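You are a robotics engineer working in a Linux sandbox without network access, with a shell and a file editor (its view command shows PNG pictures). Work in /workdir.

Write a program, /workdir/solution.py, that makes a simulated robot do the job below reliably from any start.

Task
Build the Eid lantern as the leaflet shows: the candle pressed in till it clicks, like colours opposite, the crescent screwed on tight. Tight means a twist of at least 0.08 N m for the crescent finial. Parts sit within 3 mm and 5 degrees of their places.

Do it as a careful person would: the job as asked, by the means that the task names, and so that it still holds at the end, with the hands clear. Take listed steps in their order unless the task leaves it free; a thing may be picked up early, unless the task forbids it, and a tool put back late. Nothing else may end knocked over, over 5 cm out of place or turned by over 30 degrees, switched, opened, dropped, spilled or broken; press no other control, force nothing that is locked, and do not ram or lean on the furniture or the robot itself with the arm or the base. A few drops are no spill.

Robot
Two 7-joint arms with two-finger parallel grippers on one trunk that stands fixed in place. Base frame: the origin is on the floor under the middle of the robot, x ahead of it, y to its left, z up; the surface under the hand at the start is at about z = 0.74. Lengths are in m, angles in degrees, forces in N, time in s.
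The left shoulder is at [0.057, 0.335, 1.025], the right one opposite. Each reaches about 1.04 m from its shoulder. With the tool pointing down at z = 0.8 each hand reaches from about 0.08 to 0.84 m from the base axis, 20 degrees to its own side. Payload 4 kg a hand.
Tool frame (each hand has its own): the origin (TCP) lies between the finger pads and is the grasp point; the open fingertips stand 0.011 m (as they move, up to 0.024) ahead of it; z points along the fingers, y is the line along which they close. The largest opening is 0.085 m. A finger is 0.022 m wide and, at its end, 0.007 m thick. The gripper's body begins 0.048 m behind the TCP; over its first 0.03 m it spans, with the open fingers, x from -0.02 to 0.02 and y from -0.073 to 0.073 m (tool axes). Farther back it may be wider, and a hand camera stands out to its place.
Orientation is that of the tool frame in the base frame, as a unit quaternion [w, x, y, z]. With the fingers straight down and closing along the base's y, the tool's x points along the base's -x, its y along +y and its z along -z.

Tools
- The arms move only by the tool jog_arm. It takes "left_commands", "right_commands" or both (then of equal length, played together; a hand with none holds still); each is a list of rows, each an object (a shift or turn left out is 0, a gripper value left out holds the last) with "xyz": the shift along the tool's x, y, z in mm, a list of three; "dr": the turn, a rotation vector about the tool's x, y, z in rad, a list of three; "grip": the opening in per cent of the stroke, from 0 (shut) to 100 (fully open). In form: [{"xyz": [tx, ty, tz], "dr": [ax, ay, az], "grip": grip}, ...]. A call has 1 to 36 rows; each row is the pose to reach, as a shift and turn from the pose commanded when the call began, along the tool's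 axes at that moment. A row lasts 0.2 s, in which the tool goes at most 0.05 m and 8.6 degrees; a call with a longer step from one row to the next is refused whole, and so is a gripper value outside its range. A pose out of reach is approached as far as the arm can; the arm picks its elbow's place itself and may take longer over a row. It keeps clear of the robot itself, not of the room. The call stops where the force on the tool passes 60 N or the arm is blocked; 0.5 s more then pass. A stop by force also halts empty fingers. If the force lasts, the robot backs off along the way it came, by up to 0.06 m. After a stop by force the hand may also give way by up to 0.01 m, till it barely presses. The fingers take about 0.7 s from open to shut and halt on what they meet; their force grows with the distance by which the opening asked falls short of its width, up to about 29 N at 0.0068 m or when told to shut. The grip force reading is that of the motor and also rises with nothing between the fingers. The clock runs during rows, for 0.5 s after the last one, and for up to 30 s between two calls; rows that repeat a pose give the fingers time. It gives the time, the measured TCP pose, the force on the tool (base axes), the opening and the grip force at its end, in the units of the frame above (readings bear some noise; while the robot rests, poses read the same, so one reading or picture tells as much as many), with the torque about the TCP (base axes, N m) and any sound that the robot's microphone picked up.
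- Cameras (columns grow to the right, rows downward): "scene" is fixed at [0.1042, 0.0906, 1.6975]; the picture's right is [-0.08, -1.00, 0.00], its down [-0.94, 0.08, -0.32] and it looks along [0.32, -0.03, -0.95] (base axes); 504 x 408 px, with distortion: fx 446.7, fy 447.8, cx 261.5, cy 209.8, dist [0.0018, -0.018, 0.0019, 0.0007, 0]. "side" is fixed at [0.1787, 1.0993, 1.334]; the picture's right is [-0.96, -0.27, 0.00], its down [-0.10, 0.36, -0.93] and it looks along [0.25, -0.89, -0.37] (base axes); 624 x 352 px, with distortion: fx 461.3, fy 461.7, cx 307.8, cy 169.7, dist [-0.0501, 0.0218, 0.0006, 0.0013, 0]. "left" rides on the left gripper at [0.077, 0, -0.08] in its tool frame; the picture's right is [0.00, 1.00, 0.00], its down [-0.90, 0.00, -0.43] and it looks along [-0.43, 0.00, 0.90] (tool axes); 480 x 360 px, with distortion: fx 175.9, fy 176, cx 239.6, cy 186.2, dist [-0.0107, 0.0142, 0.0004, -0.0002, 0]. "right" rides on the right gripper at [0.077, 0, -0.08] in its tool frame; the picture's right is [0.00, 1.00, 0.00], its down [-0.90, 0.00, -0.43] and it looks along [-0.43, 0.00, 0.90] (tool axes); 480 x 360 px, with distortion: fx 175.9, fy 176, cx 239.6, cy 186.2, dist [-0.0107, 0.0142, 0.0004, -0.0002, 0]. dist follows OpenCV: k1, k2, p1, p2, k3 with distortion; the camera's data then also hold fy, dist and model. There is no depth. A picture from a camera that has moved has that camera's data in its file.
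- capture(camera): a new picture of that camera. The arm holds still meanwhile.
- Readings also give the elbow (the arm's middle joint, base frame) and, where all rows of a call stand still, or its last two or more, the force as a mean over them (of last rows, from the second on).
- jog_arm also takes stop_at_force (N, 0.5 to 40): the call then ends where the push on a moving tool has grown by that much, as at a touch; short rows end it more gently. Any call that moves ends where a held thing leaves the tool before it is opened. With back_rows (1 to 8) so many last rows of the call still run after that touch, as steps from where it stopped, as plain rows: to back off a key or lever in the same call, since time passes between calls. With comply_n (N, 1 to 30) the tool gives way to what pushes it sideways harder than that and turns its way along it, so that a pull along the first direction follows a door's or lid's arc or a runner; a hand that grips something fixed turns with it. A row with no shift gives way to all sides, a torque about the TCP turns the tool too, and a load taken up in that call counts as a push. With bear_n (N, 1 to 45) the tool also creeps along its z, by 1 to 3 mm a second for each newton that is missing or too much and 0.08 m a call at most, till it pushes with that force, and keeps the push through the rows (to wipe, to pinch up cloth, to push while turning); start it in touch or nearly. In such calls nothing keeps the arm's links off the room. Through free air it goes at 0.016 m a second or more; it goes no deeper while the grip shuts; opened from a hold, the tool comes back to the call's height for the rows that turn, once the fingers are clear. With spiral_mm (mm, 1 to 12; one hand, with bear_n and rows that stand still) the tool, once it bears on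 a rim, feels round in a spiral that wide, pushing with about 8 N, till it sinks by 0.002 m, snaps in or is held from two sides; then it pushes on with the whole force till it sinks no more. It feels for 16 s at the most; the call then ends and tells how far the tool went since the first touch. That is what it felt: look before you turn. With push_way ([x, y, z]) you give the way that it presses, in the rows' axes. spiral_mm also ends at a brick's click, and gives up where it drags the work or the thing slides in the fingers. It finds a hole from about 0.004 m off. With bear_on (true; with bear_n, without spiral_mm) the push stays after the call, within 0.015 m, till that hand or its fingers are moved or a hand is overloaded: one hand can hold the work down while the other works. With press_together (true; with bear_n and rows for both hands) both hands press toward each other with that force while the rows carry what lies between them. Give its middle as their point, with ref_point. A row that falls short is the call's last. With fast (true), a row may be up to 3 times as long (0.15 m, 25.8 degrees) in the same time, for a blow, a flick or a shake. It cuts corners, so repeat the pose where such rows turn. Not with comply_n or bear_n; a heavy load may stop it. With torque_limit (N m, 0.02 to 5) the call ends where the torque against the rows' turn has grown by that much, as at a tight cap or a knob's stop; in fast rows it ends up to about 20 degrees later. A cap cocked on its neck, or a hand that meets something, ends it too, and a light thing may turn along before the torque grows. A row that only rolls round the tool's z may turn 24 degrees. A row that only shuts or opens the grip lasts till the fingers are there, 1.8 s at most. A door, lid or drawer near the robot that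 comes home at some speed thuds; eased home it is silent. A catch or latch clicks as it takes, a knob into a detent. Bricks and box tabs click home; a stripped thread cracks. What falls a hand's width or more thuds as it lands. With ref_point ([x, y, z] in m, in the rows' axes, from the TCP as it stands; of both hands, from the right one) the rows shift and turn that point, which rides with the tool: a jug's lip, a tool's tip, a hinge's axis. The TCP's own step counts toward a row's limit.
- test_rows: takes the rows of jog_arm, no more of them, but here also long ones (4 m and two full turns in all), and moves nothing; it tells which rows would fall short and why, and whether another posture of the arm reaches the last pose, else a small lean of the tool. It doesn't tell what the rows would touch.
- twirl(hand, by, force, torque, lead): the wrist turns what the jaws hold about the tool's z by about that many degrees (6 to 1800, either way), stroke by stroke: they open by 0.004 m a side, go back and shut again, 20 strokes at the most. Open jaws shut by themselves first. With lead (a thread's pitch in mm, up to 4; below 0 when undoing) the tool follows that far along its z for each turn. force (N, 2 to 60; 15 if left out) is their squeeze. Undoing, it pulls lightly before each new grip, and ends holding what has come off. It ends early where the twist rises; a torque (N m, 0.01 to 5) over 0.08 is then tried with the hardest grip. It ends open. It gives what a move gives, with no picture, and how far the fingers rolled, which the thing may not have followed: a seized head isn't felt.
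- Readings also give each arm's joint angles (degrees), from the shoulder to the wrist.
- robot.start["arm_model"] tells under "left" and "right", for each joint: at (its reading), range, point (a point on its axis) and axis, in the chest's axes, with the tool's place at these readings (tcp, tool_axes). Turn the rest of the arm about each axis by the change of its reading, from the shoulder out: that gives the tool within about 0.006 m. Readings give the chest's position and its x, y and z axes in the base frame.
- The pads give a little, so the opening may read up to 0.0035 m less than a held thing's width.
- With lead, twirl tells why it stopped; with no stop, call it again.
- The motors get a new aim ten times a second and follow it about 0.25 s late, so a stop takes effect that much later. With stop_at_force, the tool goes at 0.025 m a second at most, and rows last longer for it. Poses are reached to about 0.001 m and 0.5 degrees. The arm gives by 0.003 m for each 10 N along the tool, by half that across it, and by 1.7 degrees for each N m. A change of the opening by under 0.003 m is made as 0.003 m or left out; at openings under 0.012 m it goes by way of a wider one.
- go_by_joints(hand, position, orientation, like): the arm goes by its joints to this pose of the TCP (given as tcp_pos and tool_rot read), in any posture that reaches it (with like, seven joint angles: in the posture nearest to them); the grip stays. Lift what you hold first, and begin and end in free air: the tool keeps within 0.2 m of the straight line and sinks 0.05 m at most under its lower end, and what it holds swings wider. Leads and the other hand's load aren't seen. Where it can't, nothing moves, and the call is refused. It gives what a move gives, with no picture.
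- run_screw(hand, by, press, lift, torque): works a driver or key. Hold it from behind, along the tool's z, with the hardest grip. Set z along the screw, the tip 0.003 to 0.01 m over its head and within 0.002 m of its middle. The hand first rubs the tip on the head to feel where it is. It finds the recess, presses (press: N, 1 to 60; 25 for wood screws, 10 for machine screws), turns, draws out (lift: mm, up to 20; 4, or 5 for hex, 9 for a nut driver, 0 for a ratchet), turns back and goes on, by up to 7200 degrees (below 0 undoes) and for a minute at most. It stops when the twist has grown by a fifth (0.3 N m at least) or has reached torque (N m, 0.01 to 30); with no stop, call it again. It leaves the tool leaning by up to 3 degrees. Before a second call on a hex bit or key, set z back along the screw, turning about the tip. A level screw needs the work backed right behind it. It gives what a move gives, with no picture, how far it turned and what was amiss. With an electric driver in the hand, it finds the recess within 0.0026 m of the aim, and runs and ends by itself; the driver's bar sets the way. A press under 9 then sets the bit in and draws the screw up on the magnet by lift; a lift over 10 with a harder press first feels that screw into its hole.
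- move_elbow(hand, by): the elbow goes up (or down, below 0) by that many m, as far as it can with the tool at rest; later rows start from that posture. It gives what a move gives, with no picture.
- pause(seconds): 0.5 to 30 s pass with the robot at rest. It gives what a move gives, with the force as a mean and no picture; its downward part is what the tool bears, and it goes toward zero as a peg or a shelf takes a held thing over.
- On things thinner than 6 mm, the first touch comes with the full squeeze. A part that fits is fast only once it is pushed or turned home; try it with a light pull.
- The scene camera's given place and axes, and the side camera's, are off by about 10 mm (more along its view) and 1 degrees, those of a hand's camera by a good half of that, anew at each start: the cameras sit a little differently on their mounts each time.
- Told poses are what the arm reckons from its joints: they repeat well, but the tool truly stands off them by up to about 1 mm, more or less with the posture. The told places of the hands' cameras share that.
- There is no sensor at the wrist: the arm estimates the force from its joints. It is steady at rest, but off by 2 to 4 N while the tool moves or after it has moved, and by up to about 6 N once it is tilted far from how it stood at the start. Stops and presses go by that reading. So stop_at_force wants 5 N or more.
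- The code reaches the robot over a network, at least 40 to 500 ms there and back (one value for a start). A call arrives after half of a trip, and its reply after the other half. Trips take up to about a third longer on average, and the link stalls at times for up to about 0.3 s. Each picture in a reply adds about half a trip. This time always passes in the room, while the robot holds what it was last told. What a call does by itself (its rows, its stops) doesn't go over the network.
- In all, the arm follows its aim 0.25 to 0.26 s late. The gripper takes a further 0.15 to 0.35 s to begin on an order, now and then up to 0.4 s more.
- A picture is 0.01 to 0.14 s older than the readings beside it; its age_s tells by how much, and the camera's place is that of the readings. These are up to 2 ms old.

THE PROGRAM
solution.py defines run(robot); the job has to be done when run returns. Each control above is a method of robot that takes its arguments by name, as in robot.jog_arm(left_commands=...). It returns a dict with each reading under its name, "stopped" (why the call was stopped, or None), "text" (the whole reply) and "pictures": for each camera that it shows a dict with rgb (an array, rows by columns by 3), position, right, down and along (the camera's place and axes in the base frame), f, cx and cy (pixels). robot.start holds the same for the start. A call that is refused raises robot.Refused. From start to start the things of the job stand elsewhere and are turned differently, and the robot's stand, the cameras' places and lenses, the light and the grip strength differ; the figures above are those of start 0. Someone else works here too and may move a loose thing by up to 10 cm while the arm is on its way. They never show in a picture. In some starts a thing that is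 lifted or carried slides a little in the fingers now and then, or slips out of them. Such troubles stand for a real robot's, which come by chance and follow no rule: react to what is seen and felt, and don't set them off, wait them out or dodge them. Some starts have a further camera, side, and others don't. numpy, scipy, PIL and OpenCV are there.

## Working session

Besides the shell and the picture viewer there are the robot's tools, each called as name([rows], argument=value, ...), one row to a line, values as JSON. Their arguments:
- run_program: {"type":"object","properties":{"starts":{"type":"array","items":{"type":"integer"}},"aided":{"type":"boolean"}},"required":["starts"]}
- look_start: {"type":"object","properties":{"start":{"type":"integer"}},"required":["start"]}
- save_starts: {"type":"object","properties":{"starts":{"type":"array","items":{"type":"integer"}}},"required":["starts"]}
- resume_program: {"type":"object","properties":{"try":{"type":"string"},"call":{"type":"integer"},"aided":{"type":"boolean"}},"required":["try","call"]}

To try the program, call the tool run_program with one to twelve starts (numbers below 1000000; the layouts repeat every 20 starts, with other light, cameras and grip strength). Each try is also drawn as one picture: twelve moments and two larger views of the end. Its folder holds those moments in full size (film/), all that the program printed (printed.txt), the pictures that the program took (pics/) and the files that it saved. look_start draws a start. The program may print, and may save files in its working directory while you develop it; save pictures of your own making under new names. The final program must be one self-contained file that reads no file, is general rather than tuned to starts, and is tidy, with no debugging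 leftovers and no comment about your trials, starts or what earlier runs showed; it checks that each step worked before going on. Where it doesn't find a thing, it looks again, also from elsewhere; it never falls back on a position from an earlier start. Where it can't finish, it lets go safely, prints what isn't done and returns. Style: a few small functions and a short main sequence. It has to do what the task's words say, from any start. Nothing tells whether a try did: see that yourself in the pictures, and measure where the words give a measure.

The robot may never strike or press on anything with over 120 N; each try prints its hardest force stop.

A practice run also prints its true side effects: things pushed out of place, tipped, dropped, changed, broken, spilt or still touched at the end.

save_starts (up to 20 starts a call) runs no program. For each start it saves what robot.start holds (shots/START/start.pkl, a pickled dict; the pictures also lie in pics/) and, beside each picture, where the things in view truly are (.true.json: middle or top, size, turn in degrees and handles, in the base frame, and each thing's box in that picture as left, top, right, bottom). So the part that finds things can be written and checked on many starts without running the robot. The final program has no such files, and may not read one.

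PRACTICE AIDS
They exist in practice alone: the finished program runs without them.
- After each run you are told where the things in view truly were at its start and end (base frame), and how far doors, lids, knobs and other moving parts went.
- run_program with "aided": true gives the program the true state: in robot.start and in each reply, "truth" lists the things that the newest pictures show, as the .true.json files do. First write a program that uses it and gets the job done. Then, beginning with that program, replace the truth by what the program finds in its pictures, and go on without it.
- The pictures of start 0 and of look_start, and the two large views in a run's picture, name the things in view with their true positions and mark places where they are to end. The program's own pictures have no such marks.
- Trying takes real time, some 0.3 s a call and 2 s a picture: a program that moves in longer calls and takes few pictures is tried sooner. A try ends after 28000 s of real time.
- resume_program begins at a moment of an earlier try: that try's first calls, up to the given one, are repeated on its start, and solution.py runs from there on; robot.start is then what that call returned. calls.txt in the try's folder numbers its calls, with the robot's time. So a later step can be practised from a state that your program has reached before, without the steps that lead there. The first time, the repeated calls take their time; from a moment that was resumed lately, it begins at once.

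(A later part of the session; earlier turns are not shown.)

```bash
cd /workdir && wc -l src/*.py && cat src/a_head.py src/b_shapes.py
```

```text
  108 src/a_head.py
  146 src/b_shapes.py
  198 src/c_vision.py
  169 src/d_hand.py
  186 src/e_find.py
  362 src/f_task.py
 1169 total
"""Builds the Eid lantern: candle, four posts, red panes, blue panes, roof, crescent finial.

Poses are 4 x 4 matrices in the bench frame: its origin lies on the floor under the lantern's base
and its x points away from the robot. Poses are in metres and degrees, the sizes of things in mm.
"""
import itertools
from copy import copy
from dataclasses import dataclass, replace

import cv2
import numpy as np
from scipy.optimize import least_squares
from scipy.spatial.transform import Rotation

TABLE, BOARD, RACK, FLOOR, EAVES = 0.740, 0.746, 0.762, 0.766, 0.870  # FLOOR is the top of the lantern's base
UP = np.array([0.0, 0.0, 1.0])
CORNERS = [(1, -1), (-1, -1), (1, 1), (-1, 1)]
CUBE = np.array(list(itertools.product((-1, 1), repeat=3)))
CHANCE = np.random.default_rng(0)


class Stuck(Exception):
    """The job cannot go on."""


class Missed(Stuck):
    """An attempt failed; another one may succeed."""


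# ---------------------------------------------------------------- poses and boxes

def frame(x=0.0, y=0.0, z=0.0, yaw=0.0, pitch=0.0, roll=0.0):
    pose = np.eye(4)
    pose[:3, :3] = Rotation.from_euler('ZYX', [yaw, pitch, roll], degrees=True).as_matrix()
    pose[:3, 3] = x, y, z
    return pose


def apply(pose, points):
    return points @ pose[:3, :3].T + pose[:3, 3]


def inverse(pose):
    return np.linalg.inv(pose)


def unit(v):
    return v / (np.linalg.norm(v, axis=-1, keepdims=True) + 1e-12)


def raised(pose, by):
    return frame(z=by) @ pose


def backed(pose, by):
    """A hand's pose drawn back as nearly upward as the part between its fingers allows."""
    return frame(*by * unit(UP - pose[2, 1] * pose[:3, 1])) @ pose


def lean(pose):
    return np.degrees(np.arccos(np.clip(pose[2, 2], -1, 1)))


def distance(one, other):
    return np.linalg.norm(one[:3, 3] - other[:3, 3])


def aside(one, other):
    return np.linalg.norm(one[:2, 3] - other[:2, 3])


def turns(step, end=360):
    return np.array([frame(yaw=yaw) for yaw in np.arange(0, end, step)])


def box(width, depth, z0, z1, x=0.0, y=0.0):
    """A box, as the map that takes the cube from -1 to 1 onto it."""
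    size = np.diag([width / 2000, depth / 2000, (z1 - z0) / 2000, 1])
    return (frame(x / 1000, y / 1000, (z0 + z1) / 2000) @ size)[None]


def bottom(boxes):
    return boxes[..., 2, 3] - abs(boxes[..., 2, :3]).sum(-1)


def swollen(boxes, by):
    return boxes * np.concatenate([1 + by / np.linalg.norm(boxes[..., :3], axis=1), np.ones((len(boxes), 1))], 1)[:, None]


def gap(boxes, others):
    """The least distance between two sets of boxes; below 0 where they overlap."""
    one, other = np.broadcast_arrays(boxes.reshape(-1, 1, 4, 4), others)
    sides = np.concatenate([one[..., :3, :3], other[..., :3, :3]], -1).swapaxes(-1, -2)
    across = np.cross(sides[..., :3, None, :], sides[..., None, 3:, :]).reshape(*sides.shape[:2], 9, 3)
    axes = unit(np.concatenate([sides, across + 1e-9], -2))
    apart = abs(axes @ (one - other)[..., :3, 3:])[..., 0] - abs(axes @ sides.swapaxes(-1, -2)).sum(-1)
    return apart.max(-1).min()


def hidden(eye, points, boxes):
    """Per point: whether one of the boxes stands between the eye and it."""
    into = inverse(boxes)
    start, ray = (into @ np.r_[eye, 1])[:, None, :3], (points - eye) @ into[:, :3, :3].swapaxes(1, 2) + 1e-9
    low, high = (-1 - start) / ray, (1 - start) / ray
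    enter, leave = np.minimum(low, high).max(-1), np.maximum(low, high).min(-1)
    return ((0 < enter) & (enter < np.minimum(leave, 0.985))).any(0)


# ---------------------------------------------------------------- what the parts look like
# A shape is a table of edge samples: point, tangent, the normals of the two faces that meet
# there, and the colour that is stronger inside the edge than outside.

GREEN, NOT_GREEN, GOLD, WARM, WHITE, DARK, RED, BLUE, STRAW, SHADE = range(10)


def rectangle(w, h, x=0.0, y=0.0):
    return np.array([(-w, -h), (w, -h), (w, h), (-w, h)]) / 2 + (x, y)


def arc(r, x=0.0, y=0.0, start=0, end=345, count=24):
    a = np.radians(np.linspace(start, end, count))
    return np.c_[x + r * np.cos(a), y + r * np.sin(a)]


def prism(outline, z0, z1, colour, place=np.eye(4), gap=4.0):
    """Edges of an anticlockwise outline drawn out from z0 to z1; a flat mark if the two are equal."""
    corners = np.c_[outline, np.zeros(len(outline))]
    sides = np.roll(corners, -1, 0) - corners
    normals = np.cross(unit(sides), UP)
    rows = []
    for k, (corner, side, normal) in enumerate(zip(corners, sides, normals)):
        count = max(1, round(np.linalg.norm(side) / gap))
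        for p in corner + np.outer((np.arange(count) + 0.5) / count, side):
            rows.append([p + z1 * UP, unit(side), UP, normal if z1 > z0 else 0.02 * normal - UP])
            if z1 > z0:
                rows.append([p + z0 * UP, unit(side), -UP, normal])
        rows += [[corner + z * UP, UP, normals[k - 1], normal] for z in np.arange(z0 + gap / 2, z1 - 1, gap)]
    rows = np.array(rows) @ place[:3, :3].T
    rows[:, 0] = rows[:, 0] / 1000 + place[:3, 3]
    return np.c_[rows.reshape(-1, 12), np.full(len(rows), colour)].astype(np.float32)


UPRIGHT = frame(roll=90)
HOLES = np.vstack([prism(rectangle(10, 10, 41 * i, 41 * j), 0, 0, DARK, gap=2.5) for i, j in CORNERS])
PLINTH = np.vstack([HOLES, prism(rectangle(112, 112), -20, 0, GREEN, gap=7)])
BASE = np.vstack([PLINTH, prism(arc(21.5), 6, 6, WARM), prism(arc(19), 6, 6, GREEN)])
CANDLE = np.vstack([prism(arc(18.8), 0, 19.5, WHITE), prism(arc(18.8), 19.5, 19.5, WHITE),
                    prism(arc(4, end=330, count=12), 22.6, 32.8, WARM, gap=2)])
ROOF = np.vstack([prism(rectangle(108, 108), 0, 4.5, GREEN, gap=6), prism(arc(38.4), 15, 15, WARM),
                  prism(arc(14.5), 34, 56, GREEN),
                  *[prism(arc(3.75, 41 * i, 41 * j, 0, 315, 8), 4.5, 4.5, NOT_GREEN) for i, j in CORNERS]])
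CRESCENT = np.vstack([arc(13.8, 0, 30.8, 145, 395, 15), arc(11.3, 0, 37.7, 346, 194, 9)])
FINIAL = np.vstack([prism(arc(12.4), 0, 14.8, GOLD, gap=3), prism(CRESCENT, -1.6, 1.6, GOLD, UPRIGHT)])
PIN = np.vstack([prism(arc(3, end=315, count=8), 104, 110, GOLD, gap=2), prism(arc(1.6, end=270, count=4), 114, 114, GOLD)])
POSTED = np.vstack([PLINTH, *[PIN + np.r_[0.041 * i, 0.041 * j, np.zeros(11)] for i, j in CORNERS]]).astype(np.float32)
POST = np.vstack([PIN, prism(rectangle(16, 16), -1.5, 104, STRAW), prism(rectangle(9.4, 9.4), -14, -2, STRAW),
                  *[prism(rectangle(3.6, 92, y=50), 8, 8, SHADE, turn @ UPRIGHT, gap=4) for turn in turns(90)]])
FRAME = prism(rectangle(72, 102, y=51), -1.5, 1.5, GOLD, UPRIGHT)
ARCH = np.vstack([arc(32, -8, 62, 0, 75.5, 6), arc(32, 8, 62, 119.6, 180, 5), [(-24, 12), (24, 12)]])
PANES = {colour: np.vstack([FRAME, *[prism(ARCH, 1.5, 1.5, colour, turn @ UPRIGHT) for turn in turns(180)]])
         for colour in (RED, BLUE)}


# ---------------------------------------------------------------- the kit and its jig

@dataclass(eq=False)
class Part:
    name: str
    shape: np.ndarray
    boxes: np.ndarray
    telltale: tuple           # a colour, and points at which the part shows it
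    rests: list               # the ways it can stand or lie loose, each turned all round; all but two are guesses
    alike: np.ndarray         # turns about its axis that make no difference in its seat
    grips: list               # poses of the hand on it, each with the width between the fingers
    depth: float              # how far it goes into its seat
    push: float               # the force that seats it, in N
    sure: float               # the match above which two views surely show it
    marks: np.ndarray = None  # edges that show the holding hand how far it has slid
    righting: list = ()       # grips by which it can be turned upright when it lies
    shifting: list = ()       # further grips by which it can then at least be moved
    pose: np.ndarray = None   # where it was last seen
    mishandled: bool = False  # whether it may have come to lie anyhow
    blanks: tuple = ()        # places at which it has been looked for in vain since
    snags: tuple = ()         # places at which a grip on it has failed

    def middle(self):
        return (self.pose @ self.boxes)[0, :3, 3]


def grips(width, place, step, pitches=(0,), past=0.0):
    """Grips with the fingertips at a place on a part, or so far past it, turned all round its z."""
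    tip = frame(z=fingertip(width) - past)
    return [(place @ turn @ frame(pitch=pitch) @ tip, width) for turn in turns(step) for pitch in pitches]


def fingertip(opening):
    """How far the fingertips stand ahead of the TCP."""
    return 0.0245 - 0.0135 * (opening / 0.085) ** 2.2


def side_grips(width, sides, heights, pasts, pitches=(0,), yaw=90):
    """Grips from above on a part that lies on one of its sides, so many degrees apart."""
    return [grip for turn in turns(sides) for z in heights for past in pasts
            for grip in grips(width, turn @ frame(z=z, roll=-90) @ frame(yaw=yaw), 180, pitches, past)]


def face_grips():
    """Grips on the faces of a pane, over each of its four edges."""
    edges = [frame(z=0.051, pitch=pitch) @ frame(x, z=half - 0.022) for pitch, half in zip((0, 90, 180, 270), (0.051, 0.036) * 2)
             for x in (-0.02, 0, 0.02)]
    return [grip for edge in edges for grip in grips(0.003, edge, 180, (0, -30, 30))]


def fallen(thickness, height, props):
    """The ways a part can lie: each with its middle raised by so much and its top tilted up by so many degrees."""
    return [turns(6) @ frame(z=thickness / 2 + lift, roll=90 - tilt) @ frame(z=-height / 2) for lift, tilt in props]


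def kit():
    """The candle, a post, a pane, the roof and the finial."""
    leans, props = (0, -15, 15), [(0, 0), (0.016, 0), (0.009, 10), (0.009, -10)]
    candle = Part('candle', CANDLE, box(36, 36, 0, 24), (WARM, [(0, 0, 0.027)]), [turns(360)], turns(30),
                  grips(0.0376, frame(z=0.0097), 15, leans), 0.006, 25, 0.45, CANDLE)
    post = Part('post', POST, np.vstack([box(16, 16, 0, 104), box(6, 6, -14, 114)]), (STRAW, [(0.005, 0.008, z) for z in (0.05, 0.02, 0.08)]),
                fallen(0.016, 0.1, props), turns(90), grips(0.016, frame(z=0.0675), 90, leans), 0.014, 15, 0.25, PIN,
                side_grips(0.016, 90, (0.04, 0.02), (0.005,)), side_grips(0.016, 90, (0.05, 0.02, 0.085), (0.005,), (0, -25, 25)))
    pane = Part('pane', PANES[RED], box(72, 3, 0, 102), (GOLD, [(0, 0, 0.006), *[(x, 0, z) for x in (-0.03, 0.03) for z in (0.01, 0.05, 0.092)]]),
                fallen(0.003, 0.102, [*props, (0.035, 42)]), turns(180), grips(0.003, frame(z=0.07), 180, leans), 0.104, 8, 0.25, None,
                side_grips(0.072, 180, (0.045, 0.035, 0.02), (0.006, 0.0025)), side_grips(0.072, 180, (0.05, 0.035, 0.02, 0.07, 0.088), (0.006, 0.0025), (0, -25, 25)) + face_grips())
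    roof = Part('roof', ROOF, np.vstack([box(108, 108, 0, 5), box(70, 70, 0, 28), box(28, 28, 0, 56), box(6, 6, 0, 65)]),
                (GOLD, [(0.028, 0, 0.02)]), [turns(7.5, 90)], turns(90), grips(0.030, frame(z=0.0405), 15, leans), 0.010, 12, 0.4, ROOF)
    finial = Part('finial', FINIAL, box(26, 26, 0, 38), (GOLD, [(0, 0, 0.007)]),
                  [fallen(0.026, 0.03, [(0, 0)])[0][::2], turns(15, 180)], turns(30), grips(0.026, frame(z=0.0025), 180), 0.0035, 6, 0.4, FINIAL,
                  grips(0.026, frame(z=0.014, yaw=90), 180, (62, 70), 0.006),
                  side_grips(0.026, 180, (0.009,), (0.006, 0.0035), (0, -25, 25)) + side_grips(0.037, 180, (0.019,), (0.005, 0.0025), (0, -25, 25), 0))
    return candle, post, pane, roof, finial


POST_RACK = [frame(x, y, RACK) for y in (0.205, 0.27) for x in (0.005, 0.075)]
PANE_RACK = [frame(x, y, BOARD, 90) for y in (-0.17, -0.27) for x in (0.005, 0.075)]
GROUND = np.vstack([box(1200, 1600, 700, 740, 300), box(310, 680, 700, 746, -40), box(124, 124, 700, 758),
                    box(112, 112, 700, 766), box(43, 43, 700, 772),
                    box(110, 105, 700, 762, 40, 237.5), box(110, 200, 700, 762, 40, -220)])
KEEP_OUT = np.vstack([frame(0.17, 0, TABLE, pitch=33) @ box(400, 800, 0, 330, 200),
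                      box(1000, 400, 700, 900, 0, 720), box(1000, 400, 700, 900, 0, -720)])
CUSHION = box(1200, 1600, 700, 812)  # as high as a loose part, wherever one may have been put


def spots(x, y, half_x, half_y, step=0.004):
    """Points of the board and the table, in a rectangle about x and y."""
    grid = np.mgrid[x - half_x:x + half_x:step, y - half_y:y + half_y:step].reshape(2, -1).T
    return np.c_[grid, np.where((abs(grid - (-0.04, 0)) < (0.155, 0.34)).all(1), BOARD, TABLE)]
```

```bash
cd /workdir && cat src/c_vision.py src/d_hand.py
```

```text
# ---------------------------------------------------------------- finding shapes in pictures

class View:
    """A picture as maps of colour strength, with the camera's pose (corrected by its mount's error)."""

    def __init__(self, picture, mount=np.eye(4), origin=np.eye(4), screens=np.empty((0, 4, 4))):
        self.lens, self.screens = picture, screens
        self.told = np.eye(4)
        self.told[:3, :3] = Rotation.from_matrix(np.c_[picture['right'], picture['down'], picture['along']]).as_matrix()
        self.told[:3, 3] = picture['position']
        self.pose = inverse(origin) @ self.told @ mount
        r, g, b = cv2.split(cv2.GaussianBlur(np.float32(picture['rgb']), (0, 0), 0.6))
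        self.maps = np.vstack([
            (g - r) / 20,                                        # GREEN
            (r - g) / 12 + 1,                                    # NOT_GREEN
            np.maximum(g - 1.4 * b, -3) / 14,                    # GOLD
            (r - b) / 30,                                        # WARM
            (np.minimum(r, b) - 0.5 * np.maximum(r, g)) / 22 - 0.8,  # WHITE
            2.5 - (r + g + b) / 60,                              # DARK
            (r - 1.7 * g) / 15,                                  # RED
            (b - r) / 15,                                        # BLUE
            np.minimum(g - b - 1.1 * np.maximum(r - g, 0), 1.5 * b - 0.6 * g) / 10,  # STRAW
            30 - 4 * np.log(r + g + b + 30)])                    # SHADE

    def pixels(self, points):
        """Pixels of points given in the camera's frame, and whether each lies in the picture."""
        lens, (height, width) = self.lens, self.lens['rgb'].shape[:2]
        k1, k2, p1, p2, k3 = map(float, lens.get('dist', np.zeros(5)))
        depth = np.maximum(points[..., 2], 1e-3)
        x, y = np.clip(points[..., 0] / depth, -2, 2), np.clip(points[..., 1] / depth, -2, 2)
        r = x * x + y * y
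        stretch = 1 + r * (k1 + r * (k2 + r * k3))
        u = lens['cx'] + lens['f'] * (x * stretch + 2 * p1 * x * y + p2 * (r + 2 * x * x))
        v = lens['cy'] + lens.get('fy', lens['f']) * (y * stretch + 2 * p2 * x * y + p1 * (r + 2 * y * y))
        return u, v, (u > 1) & (u < width - 2) & (v > 1) & (v < height - 4) & (r < 3.2)

    def colour(self, colour, points):
        """Strength of a colour at points given in the camera's frame; 0 outside the picture."""
        u, v, inside = self.pixels(points)
        u, v = np.atleast_2d(np.float32(u), np.float32(v + colour * len(self.lens['rgb'])))
        return np.where(inside, cv2.remap(self.maps, u, v, cv2.INTER_LINEAR).reshape(inside.shape), np.nan)

    def bare(self, shape, pose):
        """The shape with those edges blanked that known things hide."""
        shape = shape.copy()
        shape[hidden(self.pose[:3, 3], apply(pose, shape[:, :3]), self.screens), 3:6] = 0
        return shape

    def without(self, boxes):
        """This view with all that it shows of these boxes painted out."""
        view, mask = copy(self), np.zeros(self.lens['rgb'].shape[:2], np.uint8)
        for one in boxes:
            u, v, _ = self.pixels(apply(inverse(self.pose) @ one, CUBE))
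            cv2.fillConvexPoly(mask, cv2.convexHull(np.int32(np.c_[u, v])), 1)
        view.maps = np.where(np.tile(mask, (SHADE + 1, 1)), np.nan, self.maps)
        return view

    def outline(self, shape, poses):
        """Per pose: the edge points, a step of one pixel outward from each, and their shares of the outline."""
        poses = np.float32(inverse(self.pose) @ poses)
        point, tangent, one, other = (shape[:, k:k + 3] @ poses[..., :3, :3].swapaxes(-1, -2) for k in (0, 3, 6, 9))
        point = point + poses[..., None, :3, 3]
        across = np.cross(tangent, unit(point))
        front, back = (one * point).sum(-1) < 0, (other * point).sum(-1) < 0
        solid = (shape[:, 6:9] * shape[:, 9:12]).sum(-1) > -0.99
        share = np.linalg.norm(across, axis=-1) * ((front != back) & (front | solid))
        outward = np.sign((across * (one + other)).sum(-1, keepdims=True))
        return point, unit(across) * outward * point[..., 2:] / self.lens['f'], share

    def match(self, shape, poses, slack=0.0):
        """Per pose: how well the picture shows the shape's outline, give or take slack, from about 0 to 1."""
        point, across, share = self.outline(shape, poses)
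        reach = np.maximum(1.5, slack * self.lens['f'] / np.maximum(point[..., 2:], 0.05))
        inner, outer = (self.colour(shape[:, 12], point + way * reach * across) for way in (-1, 1))
        step = np.minimum(inner - outer, np.maximum(2 * inner, 0))
        return (np.tanh(np.nan_to_num(step)) * share).sum(-1) / (share.sum(-1) + 0.03 * len(shape))

    def edges(self, shape, pose, reach):
        """Edge points of the shape, each with the plane through the camera in which the picture shows it."""
        point, across, share = self.outline(shape, pose)
        offsets = np.arange(-reach - 1, reach + 1.1, 0.25)
        profile = self.colour(shape[:, 12:], point[:, None] + offsets[:, None] * across[:, None])
        drop, offsets = np.nan_to_num(profile[:, :-8] - profile[:, 8:]), offsets[4:-4]
        strength = drop.max(1)
        peak = np.maximum(drop - 0.7 * strength[:, None], 0) * (abs(offsets - offsets[drop.argmax(1), None]) < 1.6)
        offset = peak @ offsets / (peak.sum(1) + 1e-9)
        plane = unit(across - offset[:, None] * point * (across ** 2).sum(1, keepdims=True) / (point ** 2).sum(1, keepdims=True))
        plane *= (np.tanh(strength) * np.sqrt(share) / (np.linalg.norm(across, axis=1) + 1e-9))[:, None]
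        found = (share > 0) & (strength > 0.3) & (abs(offset) < reach - 0.4)
        return shape[found, :3], plane[found]


def misfit(edges, pose):
    """Distances in pixels between found edges and a shape at this pose in the camera's frame."""
    points, planes = edges
    return (apply(pose, points) * planes).sum(1)


def nudge(amounts):
    return frame(*amounts[:3] / 1000, *amounts[3:])


def refine(shape, views, pose, spread, reaches=(5, 3, 2, 2)):
    """Fits the pose to the pictures; spread is how far (mm, degrees) it may be off along and about its own axes."""
    spread, amounts = np.array(spread, float), np.zeros(6)
    sights = [(view, view.bare(shape, pose)) for view in views]
    for reach in reaches:
        found = [(inverse(view.pose), view.edges(seen, pose @ nudge(amounts * spread), reach)) for view, seen in sights]
        def residuals(a):
            moved = pose @ nudge(a * spread)
            return np.concatenate([misfit(edges, camera @ moved) for camera, edges in found] + [0.4 * a])
        amounts = least_squares(residuals, amounts, loss='cauchy', f_scale=0.2 * reach, max_nfev=25).x
    pose = pose @ nudge(amounts * spread)
    return pose, np.mean([view.match(seen, pose) for view, seen in sights])


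def play(pose, lift=0.0, tilt=0.0):
    """The spread of a thing at rest: free to shift and turn on its support, and by so much to rise and tilt."""
    vertical = abs(pose[2, :3]) > 0.7
    return np.r_[np.where(vertical, lift, 6), np.where(vertical, 8, tilt)[::-1]]


def best(shape, views, poses, slack, count):
    scores = [sum(view.match(shape, poses[k:k + 500], slack) for view in views) for k in range(0, len(poses), 500)]
    return poses[np.argsort(-np.concatenate(scores + [[]]))[:count]]


def search(part, view, spots):
    """The part's likeliest pose and its match, over all the ways it can rest on these spots."""
    colour, (point, *_) = part.telltale
    shakes = np.array([frame(x, y, 0, yaw) for x, y, yaw in itertools.product((-0.0014, 0, 0.0014), (-0.0014, 0, 0.0014), (-5, 0, 5))])
    found = [(None, 0.0)]
    for rests in part.rests:
        points = (rests @ np.r_[point, 1])[:, None, :3]
        bare = spots[~hidden(view.pose[:3, 3], spots + points[0] * UP, view.screens)]
        ways, places = np.nonzero(view.colour(colour, apply(inverse(view.pose), bare + points)) > 0.6) if len(bare) else ([], [])
        poses = rests[ways]
        poses[:, :3, 3] += bare[places]
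        poses = best(part.shape, [view], best(part.shape[::5], [view], poses, 0.0025, 1500), 0.0025, 40)
        poses = np.repeat(poses, len(shakes), 0)
        shake = np.tile(shakes, (len(poses) // len(shakes), 1, 1))
        poses[:, :3, :3] = shake[:, :3, :3] @ poses[:, :3, :3]
        poses[:, :3, 3] += shake[:, :3, 3]
        found += [refine(part.shape, [view], pose, play(pose), (3, 2, 2)) for pose in best(part.shape, [view], poses, 0, 1)]
    return max(found, key=lambda f: f[1])


def shaken(poses, pivot, shift, turn):
    """The poses, each shifted and turned about a point of its own by a chance amount."""
    moves = np.tile(np.eye(4), (len(poses), 1, 1))
    moves[:, :3, :3] = Rotation.from_rotvec(CHANCE.normal(0, turn, (len(poses), 3))).as_matrix()
    moves[:, :3, 3] = pivot - moves[:, :3, :3] @ pivot + CHANCE.normal(0, shift, (len(poses), 3))
    return poses @ moves


def tumble(part, views, space):
    """The part's likeliest poses within a box, with their matches, however it may have come to lie."""
    (colour, points), middle = part.telltale, part.boxes[0, :3, 3]
    def in_sight(points):
        return ~np.all([hidden(view.pose[:3, 3], points, view.screens) for view in views], 0)
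    cloud = apply(space, CHANCE.uniform(-1, 1, (200, 3000, 3)))
    strengths = [view.without(view.things).colour(colour, apply(inverse(view.pose), cloud)) for view in views]
    strengths = np.sort(np.tanh(np.maximum(np.nan_to_num(strengths), 0)), 0)
    showing = strengths[-2] > 0.5
    cloud = cloud[showing][np.argsort(-strengths.sum(0)[showing] * CHANCE.uniform(0.8, 1, showing.sum()))[:10000]]
    cloud = cloud[in_sight(cloud)][:2000]
    if not len(cloud):
        return []
    poses = shaken(np.tile(np.eye(4), (30000, 1, 1)), middle, 0, 10)
    poses[:, :3, 3] = CHANCE.choice(cloud, len(poses)) - (poses[:, :3, :3] @ CHANCE.choice(points, len(poses))[..., None])[..., 0]
    size = np.linalg.norm(part.shape[:, :3] - middle, axis=1).max()
    flip = frame(*middle, roll=180) @ frame(*-middle)
    for slack in (0.006, 0.005, 0.004, 0.003, 0.002, 0.001):
        bulk = poses @ part.boxes[0]
        poses = poses[(bottom(bulk) > TABLE - 0.01 - slack) & in_sight(bulk[:, :3, 3])]
        poses = best(part.shape[::5 if slack > 0.0035 else 2], views, poses, slack, 100)
        poses = np.vstack([poses, poses @ flip, shaken(np.repeat(poses, 20, 0), middle, slack / 2, 1.5 * slack / size)])
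    poses = best(part.shape, views, poses, 0, 1)
    return [refine(part.shape, sorted(views, key=lambda view: -view.match(part.shape, pose))[:2], pose @ turn, (3, 3, 3, 5, 5, 5))
            for pose in poses for turn in (np.eye(4), flip)]


def calibrate(views, sightings, base):
    """The error of a hand camera's mount and the base's pose that best explain several views of the base."""
    found = [(view.told, view.edges(PLINTH, seen, 2)) for view, seen in zip(views, sightings)]
    def poses(a):
        return nudge(a[:6]), base @ nudge(np.r_[a[6:10], 0, 0])
    def residuals(a):
        mount, pose = poses(a)
        prior = a * [0.1, 0.1, 0.1, 0.5, 0.5, 0.5, 0.01, 0.01, 1.0, 0.01]
        return np.concatenate([misfit(edges, inverse(told @ mount) @ pose) for told, edges in found] + [prior])
    amounts = least_squares(residuals, np.zeros(10)).x
    fit = least_squares(residuals, amounts, loss='soft_l1', f_scale=0.5)
    return *poses(fit.x), np.median(abs(fit.fun))


# ---------------------------------------------------------------- the hands
# A hand's pose is that of its TCP with z pointing up the arm and x away from the camera.

FLIP = np.diag([-1.0, 1, -1, 1])  # between a hand's frame and its tool frame
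EYE = np.array([-0.077, 0, 0.08])
POSTURE = [-45, 10, -25, 105, 4, 69, 140]  # the joints of a parked arm, elbow up
ROOM = 0.018  # how much wider than a part the fingers open


def hand_boxes(opening):
    opening = np.clip(opening, 0, 0.085)
    half, tip = 500 * opening, 1000 * fingertip(opening)
    finger = np.vstack([box(22, 9, -tip, 12 - tip, y=half + 4.5), box(22, 14, 12 - tip, 36 - tip, y=half + 7),
                        box(28, 30, 36 - tip, 66 - tip, y=half + 15)])
    return np.vstack([finger, frame(yaw=180) @ finger, box(40, 146, 48, 110), box(95, 76, 75, 160, 8),
                      box(65, 36, 68, 135, -72), box(96, 96, 150, 360)])


class Hand:
    """One arm with its gripper, its camera and what it holds."""

    def __init__(self, job, side):
        self.job, self.side, self.sign = job, side, 1 if side == 'left' else -1
        self.origin, self.mount = frame(0.48), np.eye(4)  # the bench frame as this arm reckons it; the camera's error
        self.rest = frame(0.36, 0.47 * self.sign, 1.02, 60 * self.sign)  # where it parks, in the robot's frame
        self.part = self.held = self.width = self.home = None

    def other(self):
        return self.job.hands[self.side == 'left']

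    def read(self, name):
        return self.job.readings[f'{self.side}_{name}']

    def pose(self):
        told = frame(*self.read('tcp_pos'))
        told[:3, :3] = Rotation.from_quat(np.roll(self.read('tool_rot'), -1)).as_matrix()
        return inverse(self.origin) @ told @ FLIP

    def numbers(self, pose):
        """Place, yaw, pitch and roll, with the yaw as the wrist can turn to it."""
        yaw, pitch, roll = Rotation.from_matrix(pose[:3, :3]).as_euler('ZYX', degrees=True)
        middle = 130 * self.sign
        return np.r_[pose[:3, 3], middle + (yaw - middle + 180) % 360 - 180, pitch, roll]

    def between(self, poses, stride=1):
        """Poses a row apart (or so many rows) on the way through these poses."""
        way = []
        for a, b in zip(map(self.numbers, poses), map(self.numbers, poses[1:])):
            rows = max(np.linalg.norm(b[:3] - a[:3]) / 0.04, abs(b[3:] - a[3:]).sum() / 7.5, 1e-6) / stride
            way += [frame(*numbers) for numbers in np.linspace(a, b, int(np.ceil(rows)) + 1)[1:]]
        return np.array(way)

    def rows(self, poses):
        moves = FLIP @ inverse(self.pose()) @ poses @ FLIP
        return {f'{self.side}_commands': [
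            {'xyz': (1000 * move[:3, 3]).tolist(), 'dr': Rotation.from_matrix(move[:3, :3]).as_rotvec().tolist()}
            for move in moves]}

    def comfort(self, pose):
        """How far the pose lies within the arm's reach and the wrist's turn, on the scale of a clearance."""
        span = np.linalg.norm(apply(self.origin @ pose, 0.31 * UP) - (0.057, 0.335 * self.sign, 1.025))
        return min((span - 0.25) / 3, (0.725 - span) / 3, (145 - abs(self.numbers(pose)[3] - 130 * self.sign)) / 2000)

    def bounds(self):
        """What the hand must keep clear of besides the parts: the leaflet, the table's far ends, the robot's stand."""
        return np.vstack([KEEP_OUT, inverse(self.origin) @ box(320, 1000, 780, 910)])

    def helper(self):
        """The bulk of the other hand, if that is holding a part out."""
        return [self.other().pose() @ hand_boxes(self.other().width)] if self.other().part else []

    def reaches(self, poses):
        rows = self.rows(self.between([self.pose(), *poses], 7))
        return 'fall short' not in self.job.call('test_rows', **rows)['text']

    def route(self, start, end):
        """The lowest way up, across and down that keeps the hand and its load clear of everything."""
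        bulk = hand_boxes(self.read('opening'))
        if self.part:
            bulk = np.vstack([bulk, self.held @ self.part.boxes])
        others = np.vstack([self.job.things(self.part), self.bounds(), *self.helper(), CUSHION])
        for height in np.arange(0.85, 1.2, 0.02):
            way = [raised(pose, max(height - pose[2, 3], 0)) for pose in (start, end)]
            if all(gap(pose @ bulk, others) > 0.02 for pose in [way[0], *self.between(way)]):
                return [*way, end]
        raise Missed(f'the {self.side} hand has no free way')

    def go(self, *poses):
        way = self.between([self.pose(), *poses])
        for k in range(0, len(way), 36):
            stopped = self.job.call('jog_arm', **self.rows(way[k:k + 36]))['stopped']
            error = self.numbers(self.pose()) - self.numbers(way[k:k + 36][-1])
            if stopped or np.linalg.norm(error[:3]) > 0.012 or abs(error[3:]).max() > 4:
                note('short', error * [1000, 1000, 1000, 1, 1, 1], way[k:k + 36][-1], self.read('joint angles'))
                raise Missed(f'the {self.side} arm stopped short ({stopped})')

    def feel(self, pose, force, step=0.02):
        """Moves toward the pose, so far with each row, until it meets the force."""
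        return self.job.call('jog_arm', **self.rows(self.between([self.pose(), pose], step / 0.04)[:36]), stop_at_force=force)

    def travel(self, pose):
        self.job.make_way(self)
        self.go(*self.route(self.pose(), pose))

    def park(self):
        self.go(*self.route(self.pose(), inverse(self.origin) @ self.rest))

    def unwind(self):
        """Parks the arm in the posture from which the wrist can turn as far as all later moves count on."""
        high = raised(self.rest, 0.07)
        self.go(frame(*high[:3, 3] - self.read('tcp_pos')) @ self.pose())
        quaternion = np.roll(Rotation.from_matrix((high @ FLIP)[:3, :3]).as_quat(), 1)
        self.job.call('go_by_joints', hand=self.side, position=high[:3, 3].tolist(), orientation=quaternion.tolist(), like=POSTURE)

    def open(self, width):
        self.job.call('jog_arm', **{f'{self.side}_commands': [{'grip': min(100, width / 0.00085)}]})

    def holds(self):
        return abs(self.read('opening') - self.width) < min(0.004, 0.6 * self.width)

    def above(self, target):
        return (self.pose() @ self.held)[2, 3] - target[2, 3]

    def look(self, part=None):
        """A picture in which to look for the part, with all else that is known as screens."""
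        picture = self.job.call('capture', camera=self.side)['pictures'][self.side]
        fingers = self.pose() @ hand_boxes(self.read('opening') + 0.004)
        return View(picture, self.mount, self.origin, np.vstack([fingers, GROUND, self.job.things(part)]))


class Job:
    """The robot, its latest readings and the parts."""

    def __init__(self, robot):
        self.robot, self.readings = robot, dict(robot.start)
        self.hands, self.busy = [Hand(self, 'left'), Hand(self, 'right')], None
        self.base = frame(z=FLOOR)
        self.candle, post, pane, self.roof, self.finial = kit()
        self.posts = [replace(post, pose=pose) for pose in POST_RACK]
        self.panes = [replace(pane, pose=pose) for pose in PANE_RACK]
        self.parts = [self.candle, *self.posts, *self.panes, self.roof, self.finial]

    def call(self, name, **arguments):
        try:
            reply = getattr(self.robot, name)(**arguments)
        except self.robot.Refused as refusal:
            raise Missed(f'{name} was refused: {refusal}')
        self.readings.update(reply)
        return reply

    def things(self, but=None):
        return np.vstack([part.pose @ part.boxes for part in self.parts if part is not but and part.pose is not None])

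    def screened(self, view, part):
        """The view as it serves to look for another part."""
        view = copy(view)
        view.screens = np.vstack([view.screens[:10], GROUND, self.things(part)])
        return view

    def twins(self, part):
        """Ample boxes round the other parts that look like this one."""
        return [twin.pose @ swollen(twin.boxes, 0.002)[0] for twin in self.parts if twin.shape is part.shape and twin is not part]

    def make_way(self, hand):
        if self.busy not in (None, hand) and not self.busy.part:
            self.busy.park()
        self.busy = hand
```

```bash
cd /workdir && cat src/e_find.py
```

```text
# ---------------------------------------------------------------- finding the base and the parts

LOOKOUTS = [(-0.08, 0, 20), (-0.08, -0.22, 20), (-0.08, 0.22, 20), (-0.1, 0.14, 90), (-0.1, -0.14, 90),
            (-0.04, -0.2, 180), (-0.04, 0.2, 180)]


def facing(point, reach, yaw, pitch=0, roll=0, off=(15, 0)):
    """The hand's pose whose camera sees the point at this distance, so many degrees off its middle."""
    sight = frame(pitch=off[0], roll=-off[1])[:3, :3] @ (0.43, 0, -0.9)
    return frame(*point, yaw, pitch, roll) @ frame(*(-reach * sight - EYE))


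def find_base(job):
    """Sets the bench frame roughly, from a picture taken high above."""
    base = replace(job.roof, shape=BASE, telltale=(GREEN, [(0.035, 0, 0)]), rests=[frame(yaw=-30) @ turns(6, 61)])
    for (x, y), hand in itertools.product([(0, 0), (-0.05, 0.1), (-0.05, -0.1)], job.hands):
        hand.travel(frame(x, y, 1.04, 20 * hand.sign))
        view = hand.look()
        view.screens = view.screens[:6]
        places = spots(-0.02, 0, 0.18, 0.25) * (1, 1, 0) + FLOOR * UP
        pose, score = search(base, view, places)
        if score > 0.3:
            pose, score = refine(BASE, [view], pose, (5, 5, 5, 2, 2, 2))
        note('base', hand.side, score, pose)
        if score > 0.6:
            origin = hand.origin @ frame(pose[0, 3], pose[1, 3], 0, np.degrees(np.arctan2(pose[1, 0], pose[0, 0])))
            job.hands[0].origin = job.hands[1].origin = origin
            return
    raise Missed('the base is not to be seen')


def tune(hand):
    """Looks at the base from all round, to learn the camera's true mount and the bench frame; gives the views."""
    shifts = np.array([frame(x, y, FLOOR) for x, y, _ in spots(0, 0, 0.025, 0.025, 0.002)])
    views, sightings = [], []
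    for reach, yaw, pitch, roll, off in [(0.30, 5, 0, 0, (15, 0)), (0.16, 5, 0, 0, (15, 0)), (0.22, 60, -15, 0, (10, 20)),
                                         (0.24, 90, 20, 0, (20, -15)), (0.17, 180, 0, 0, (15, 0)),
                                         (0.28, 180, 0, 0, (30, 0)), (0.22, 90, 0, 20, (5, 0))]:
        pose = facing(FLOOR * UP, reach, yaw * hand.sign, pitch, roll * hand.sign, off)
        if hand.comfort(pose) > 0:
            hand.travel(pose)
            view = hand.look()
            view.screens = view.screens[:6]
            seen, score = refine(BASE, [view], best(BASE, [view], shifts, 0.002, 1)[0], (5, 5, 5, 2, 2, 2))
            note('cal', score)
            if score > 0.55:
                views.append(view)
                sightings.append(seen)
    if len(views) < 5:
        raise Missed(f'the {hand.side} camera does not show the base well enough')
    hand.mount, base, residual = calibrate(views, sightings, raised(hand.origin, FLOOR))
    hand.origin = raised(base, -FLOOR)
    note('tuned', residual, hand.mount, hand.origin)
    if residual > 0.5:
        raise Missed(f'the views of the {hand.side} camera do not agree')


def sort_panes(job):
    """The panes in the rack by their colour: the two red ones, then the two blue ones."""
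    hand, window = job.hands[1], np.mgrid[-0.016:0.017:0.004, 0:1, 0.04:0.081:0.004].reshape(3, -1).T
    for x, yaw in [(-0.07, -15), (0.03, -165), (-0.12, -30)]:
        hand.travel(frame(x, -0.2, 0.96, yaw))
        view = hand.look()
        redness = []
        for pane in job.panes:
            points = apply(pane.pose, window)
            points = apply(inverse(view.pose), points[~hidden(view.pose[:3, 3], points, view.screens)])
            redness.append(np.sum(view.colour(RED, points) > 1) - np.sum(view.colour(BLUE, points) > 1) if len(points) else 0)
        note('colours', np.array(redness))
        if sorted(np.sign(redness) * (np.abs(redness) > 8)) == [-1, -1, 1, 1]:
            for pane, red in zip(job.panes, np.array(redness) > 0):
                pane.name, pane.shape = ('red pane', PANES[RED]) if red else ('blue pane', PANES[BLUE])
            return sorted(job.panes, key=lambda pane: pane.name != 'red pane')
    raise Missed('two red and two blue panes are not to be seen in the rack')


def survey(job, parts):
    """Looks over the bench for loose parts, from more places if one does not show."""
    sightings = {part: [] for part in parts}
    for k, (x, y, yaw) in enumerate(LOOKOUTS):
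        wanted = [part for part in parts if all(score < (0.68 if k < 3 else 0.45) for score, *_ in sightings[part])]
        if not wanted:
            break
        hand = job.hands[int(y < 0)] if y else job.busy
        hand.travel(frame(x + CHANCE.uniform(-0.01, 0.01), y, 1.01, yaw * hand.sign))
        picture = hand.look()
        for part in wanted:
            view, places = job.screened(picture, part), spots(0, 0, 0.28, 0.45)
            for blank in part.blanks[-3:]:
                places = places[np.linalg.norm((places - blank)[:, :2], axis=1) > 0.03]
            pose, score = search(part, view, places)
            note('survey', k, part.name, score, pose)
            sightings[part].append((score, pose, view))
    for part in parts:
        scores, poses, views = zip(*sorted(sightings[part], key=lambda sighting: -sighting[0]))
        part.pose = poses[0] if scores[0] > part.sure - 0.05 else None
        if part.pose is not None and scores[0] < 0.5:
            found = tumble(part, views[:2], part.middle(), job.twins(part))
            note('survey tumble', np.array([100 * f[1] for f in found]), found and found[0][0])
            part.pose = max([(part.pose, scores[0]), *found], key=lambda f: f[1])[0]


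def viewpoints(job, hand, part):
    """Pairs of poses from which the hand sees the part from two sides, the best first."""
    points, faces = apply(part.pose, part.shape[:, :3]), part.shape[:, 6:9] @ part.pose[:3, :3].T
    things, bulk = np.vstack([job.things(part), GROUND]), hand_boxes(hand.read('opening'))
    others = np.vstack([job.things(), hand.bounds(), CUSHION])
    def merit(pose):
        eye = apply(pose, EYE)
        if hand.comfort(pose) < 0.003 or gap(pose @ bulk, others) < 0.02:
            return 0
        showing = np.maximum((faces * unit(eye - points)).sum(1), 0) * ~hidden(eye, points, things)
        return showing.mean() / np.linalg.norm(eye - points.mean(0)) ** 0.7
    pairs = [[frame(*points.mean(0), yaw * hand.sign) @ frame(0.06, side * 0.45 * (rise + 0.08), rise) for side in (-1, 1)]
             for yaw in range(15, 250, 25) for rise in (0.11, 0.16, 0.21)]
    merits = np.array([min(map(merit, pair)) for pair in pairs]) * CHANCE.uniform(0.85, 1, len(pairs))
    return [pairs[k] for k in np.argsort(-merits) if merits[k] > 0]


def look_round(job, part):
    """Two views of the part, by the hand on its side if that can."""
    y = part.pose[1, 3]
    for hand in sorted(job.hands, key=lambda hand: -hand.sign * y - 0.06 * (hand is job.busy)):
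        for pair in viewpoints(job, hand, part)[:4]:
            job.make_way(hand)
            pair.sort(key=lambda pose: distance(pose, hand.pose()))
            if hand.reaches([*hand.route(hand.pose(), pair[0]), *hand.route(*pair)]):
                views = []
                for pose in pair:
                    hand.travel(pose)
                    views.append(hand.look(part))
                return views
    raise Missed(f'there is no view of the {part.name}')


def inspect(job, part):
    """Measures the part near where it was last seen; gives the views if it is still there, and else what they tell of its pose."""
    views, upright, before = look_round(job, part), lean(part.pose) < 20, part.middle()
    if upright and abs(before[:2]).max() < 0.05:
        found = [refine(part.shape, views, raised(part.pose, by), (1, 1, 3, 8 if part is job.finial else 1, 0, 0)) for by in (0, 0.006)]
    elif upright and part in job.posts + job.panes:
        found = [refine(part.shape, views, part.pose, (0.7, 0.7, 0, 0.1, 0, 0))]
    else:
        guesses = [search(replace(part, rests=[rests]), view, spots(*before[:2], 0.03, 0.03))[0] for rests in part.rests[:2] for view in views]
        found = [refine(part.shape, views, pose, play(pose)) for pose in guesses if pose is not None]
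        found = [(pose, score - 0.1 * (gap(pose @ part.boxes, GROUND) < -0.003)) for pose, score in found]
        pose = max([*found, refine(part.shape, views, part.pose, play(part.pose))], key=lambda f: f[1])[0]
        tilted, score = refine(part.shape, views, pose, play(pose, 4, 6))
        note('tilted', score, tilted)
        found.append((tilted, score - 0.06))
    if part.mishandled or max(score for _, score in found) < part.sure + 0.1:
        found += [(pose, score - 0.06) for pose, score in tumble(part, views, before, job.twins(part))]
        note('tumble', np.array([100 * f[1] for f in found]), found[-1][0])
    part.pose, score = max(found, key=lambda f: f[1])
    note('inspect', part.name, score, part.pose, truth=part)
    moved = np.linalg.norm(part.middle() - before) > 0.02
    if score < part.sure:
        part.pose = part.pose if moved and score > 0.1 and not part.blanks else None
        part.blanks += (before,)
    elif not moved:
        part.blanks = ()
        return views


def locate(job, part):
    """Finds and measures the part, wherever it has got to; gives two close views of it."""
    for _ in range(8):
        if part.pose is None:
            survey(job, [part])
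        if part.pose is not None and (views := inspect(job, part)):
            return views
    raise Stuck(f'the {part.name} is not to be found')


def check_neighbours(job, part, views):
    """Measures anew the parts round a fallen one that no longer show where they were."""
    for other in [other for other in job.parts if other is not part and other.pose is not None]:
        if aside(other.pose, job.base) > 0.065 and np.linalg.norm(other.middle() - part.middle()) < 0.16:
            score = refine(other.shape, [job.screened(view, other) for view in views], other.pose, play(other.pose) / 6)[1]
            note('neighbour', other.name, score, other.pose)
            if score < other.sure + 0.05:
                before, other.mishandled = other.pose, True
                inspect(job, other)
                other.pose = before if other.pose is None else other.pose
```

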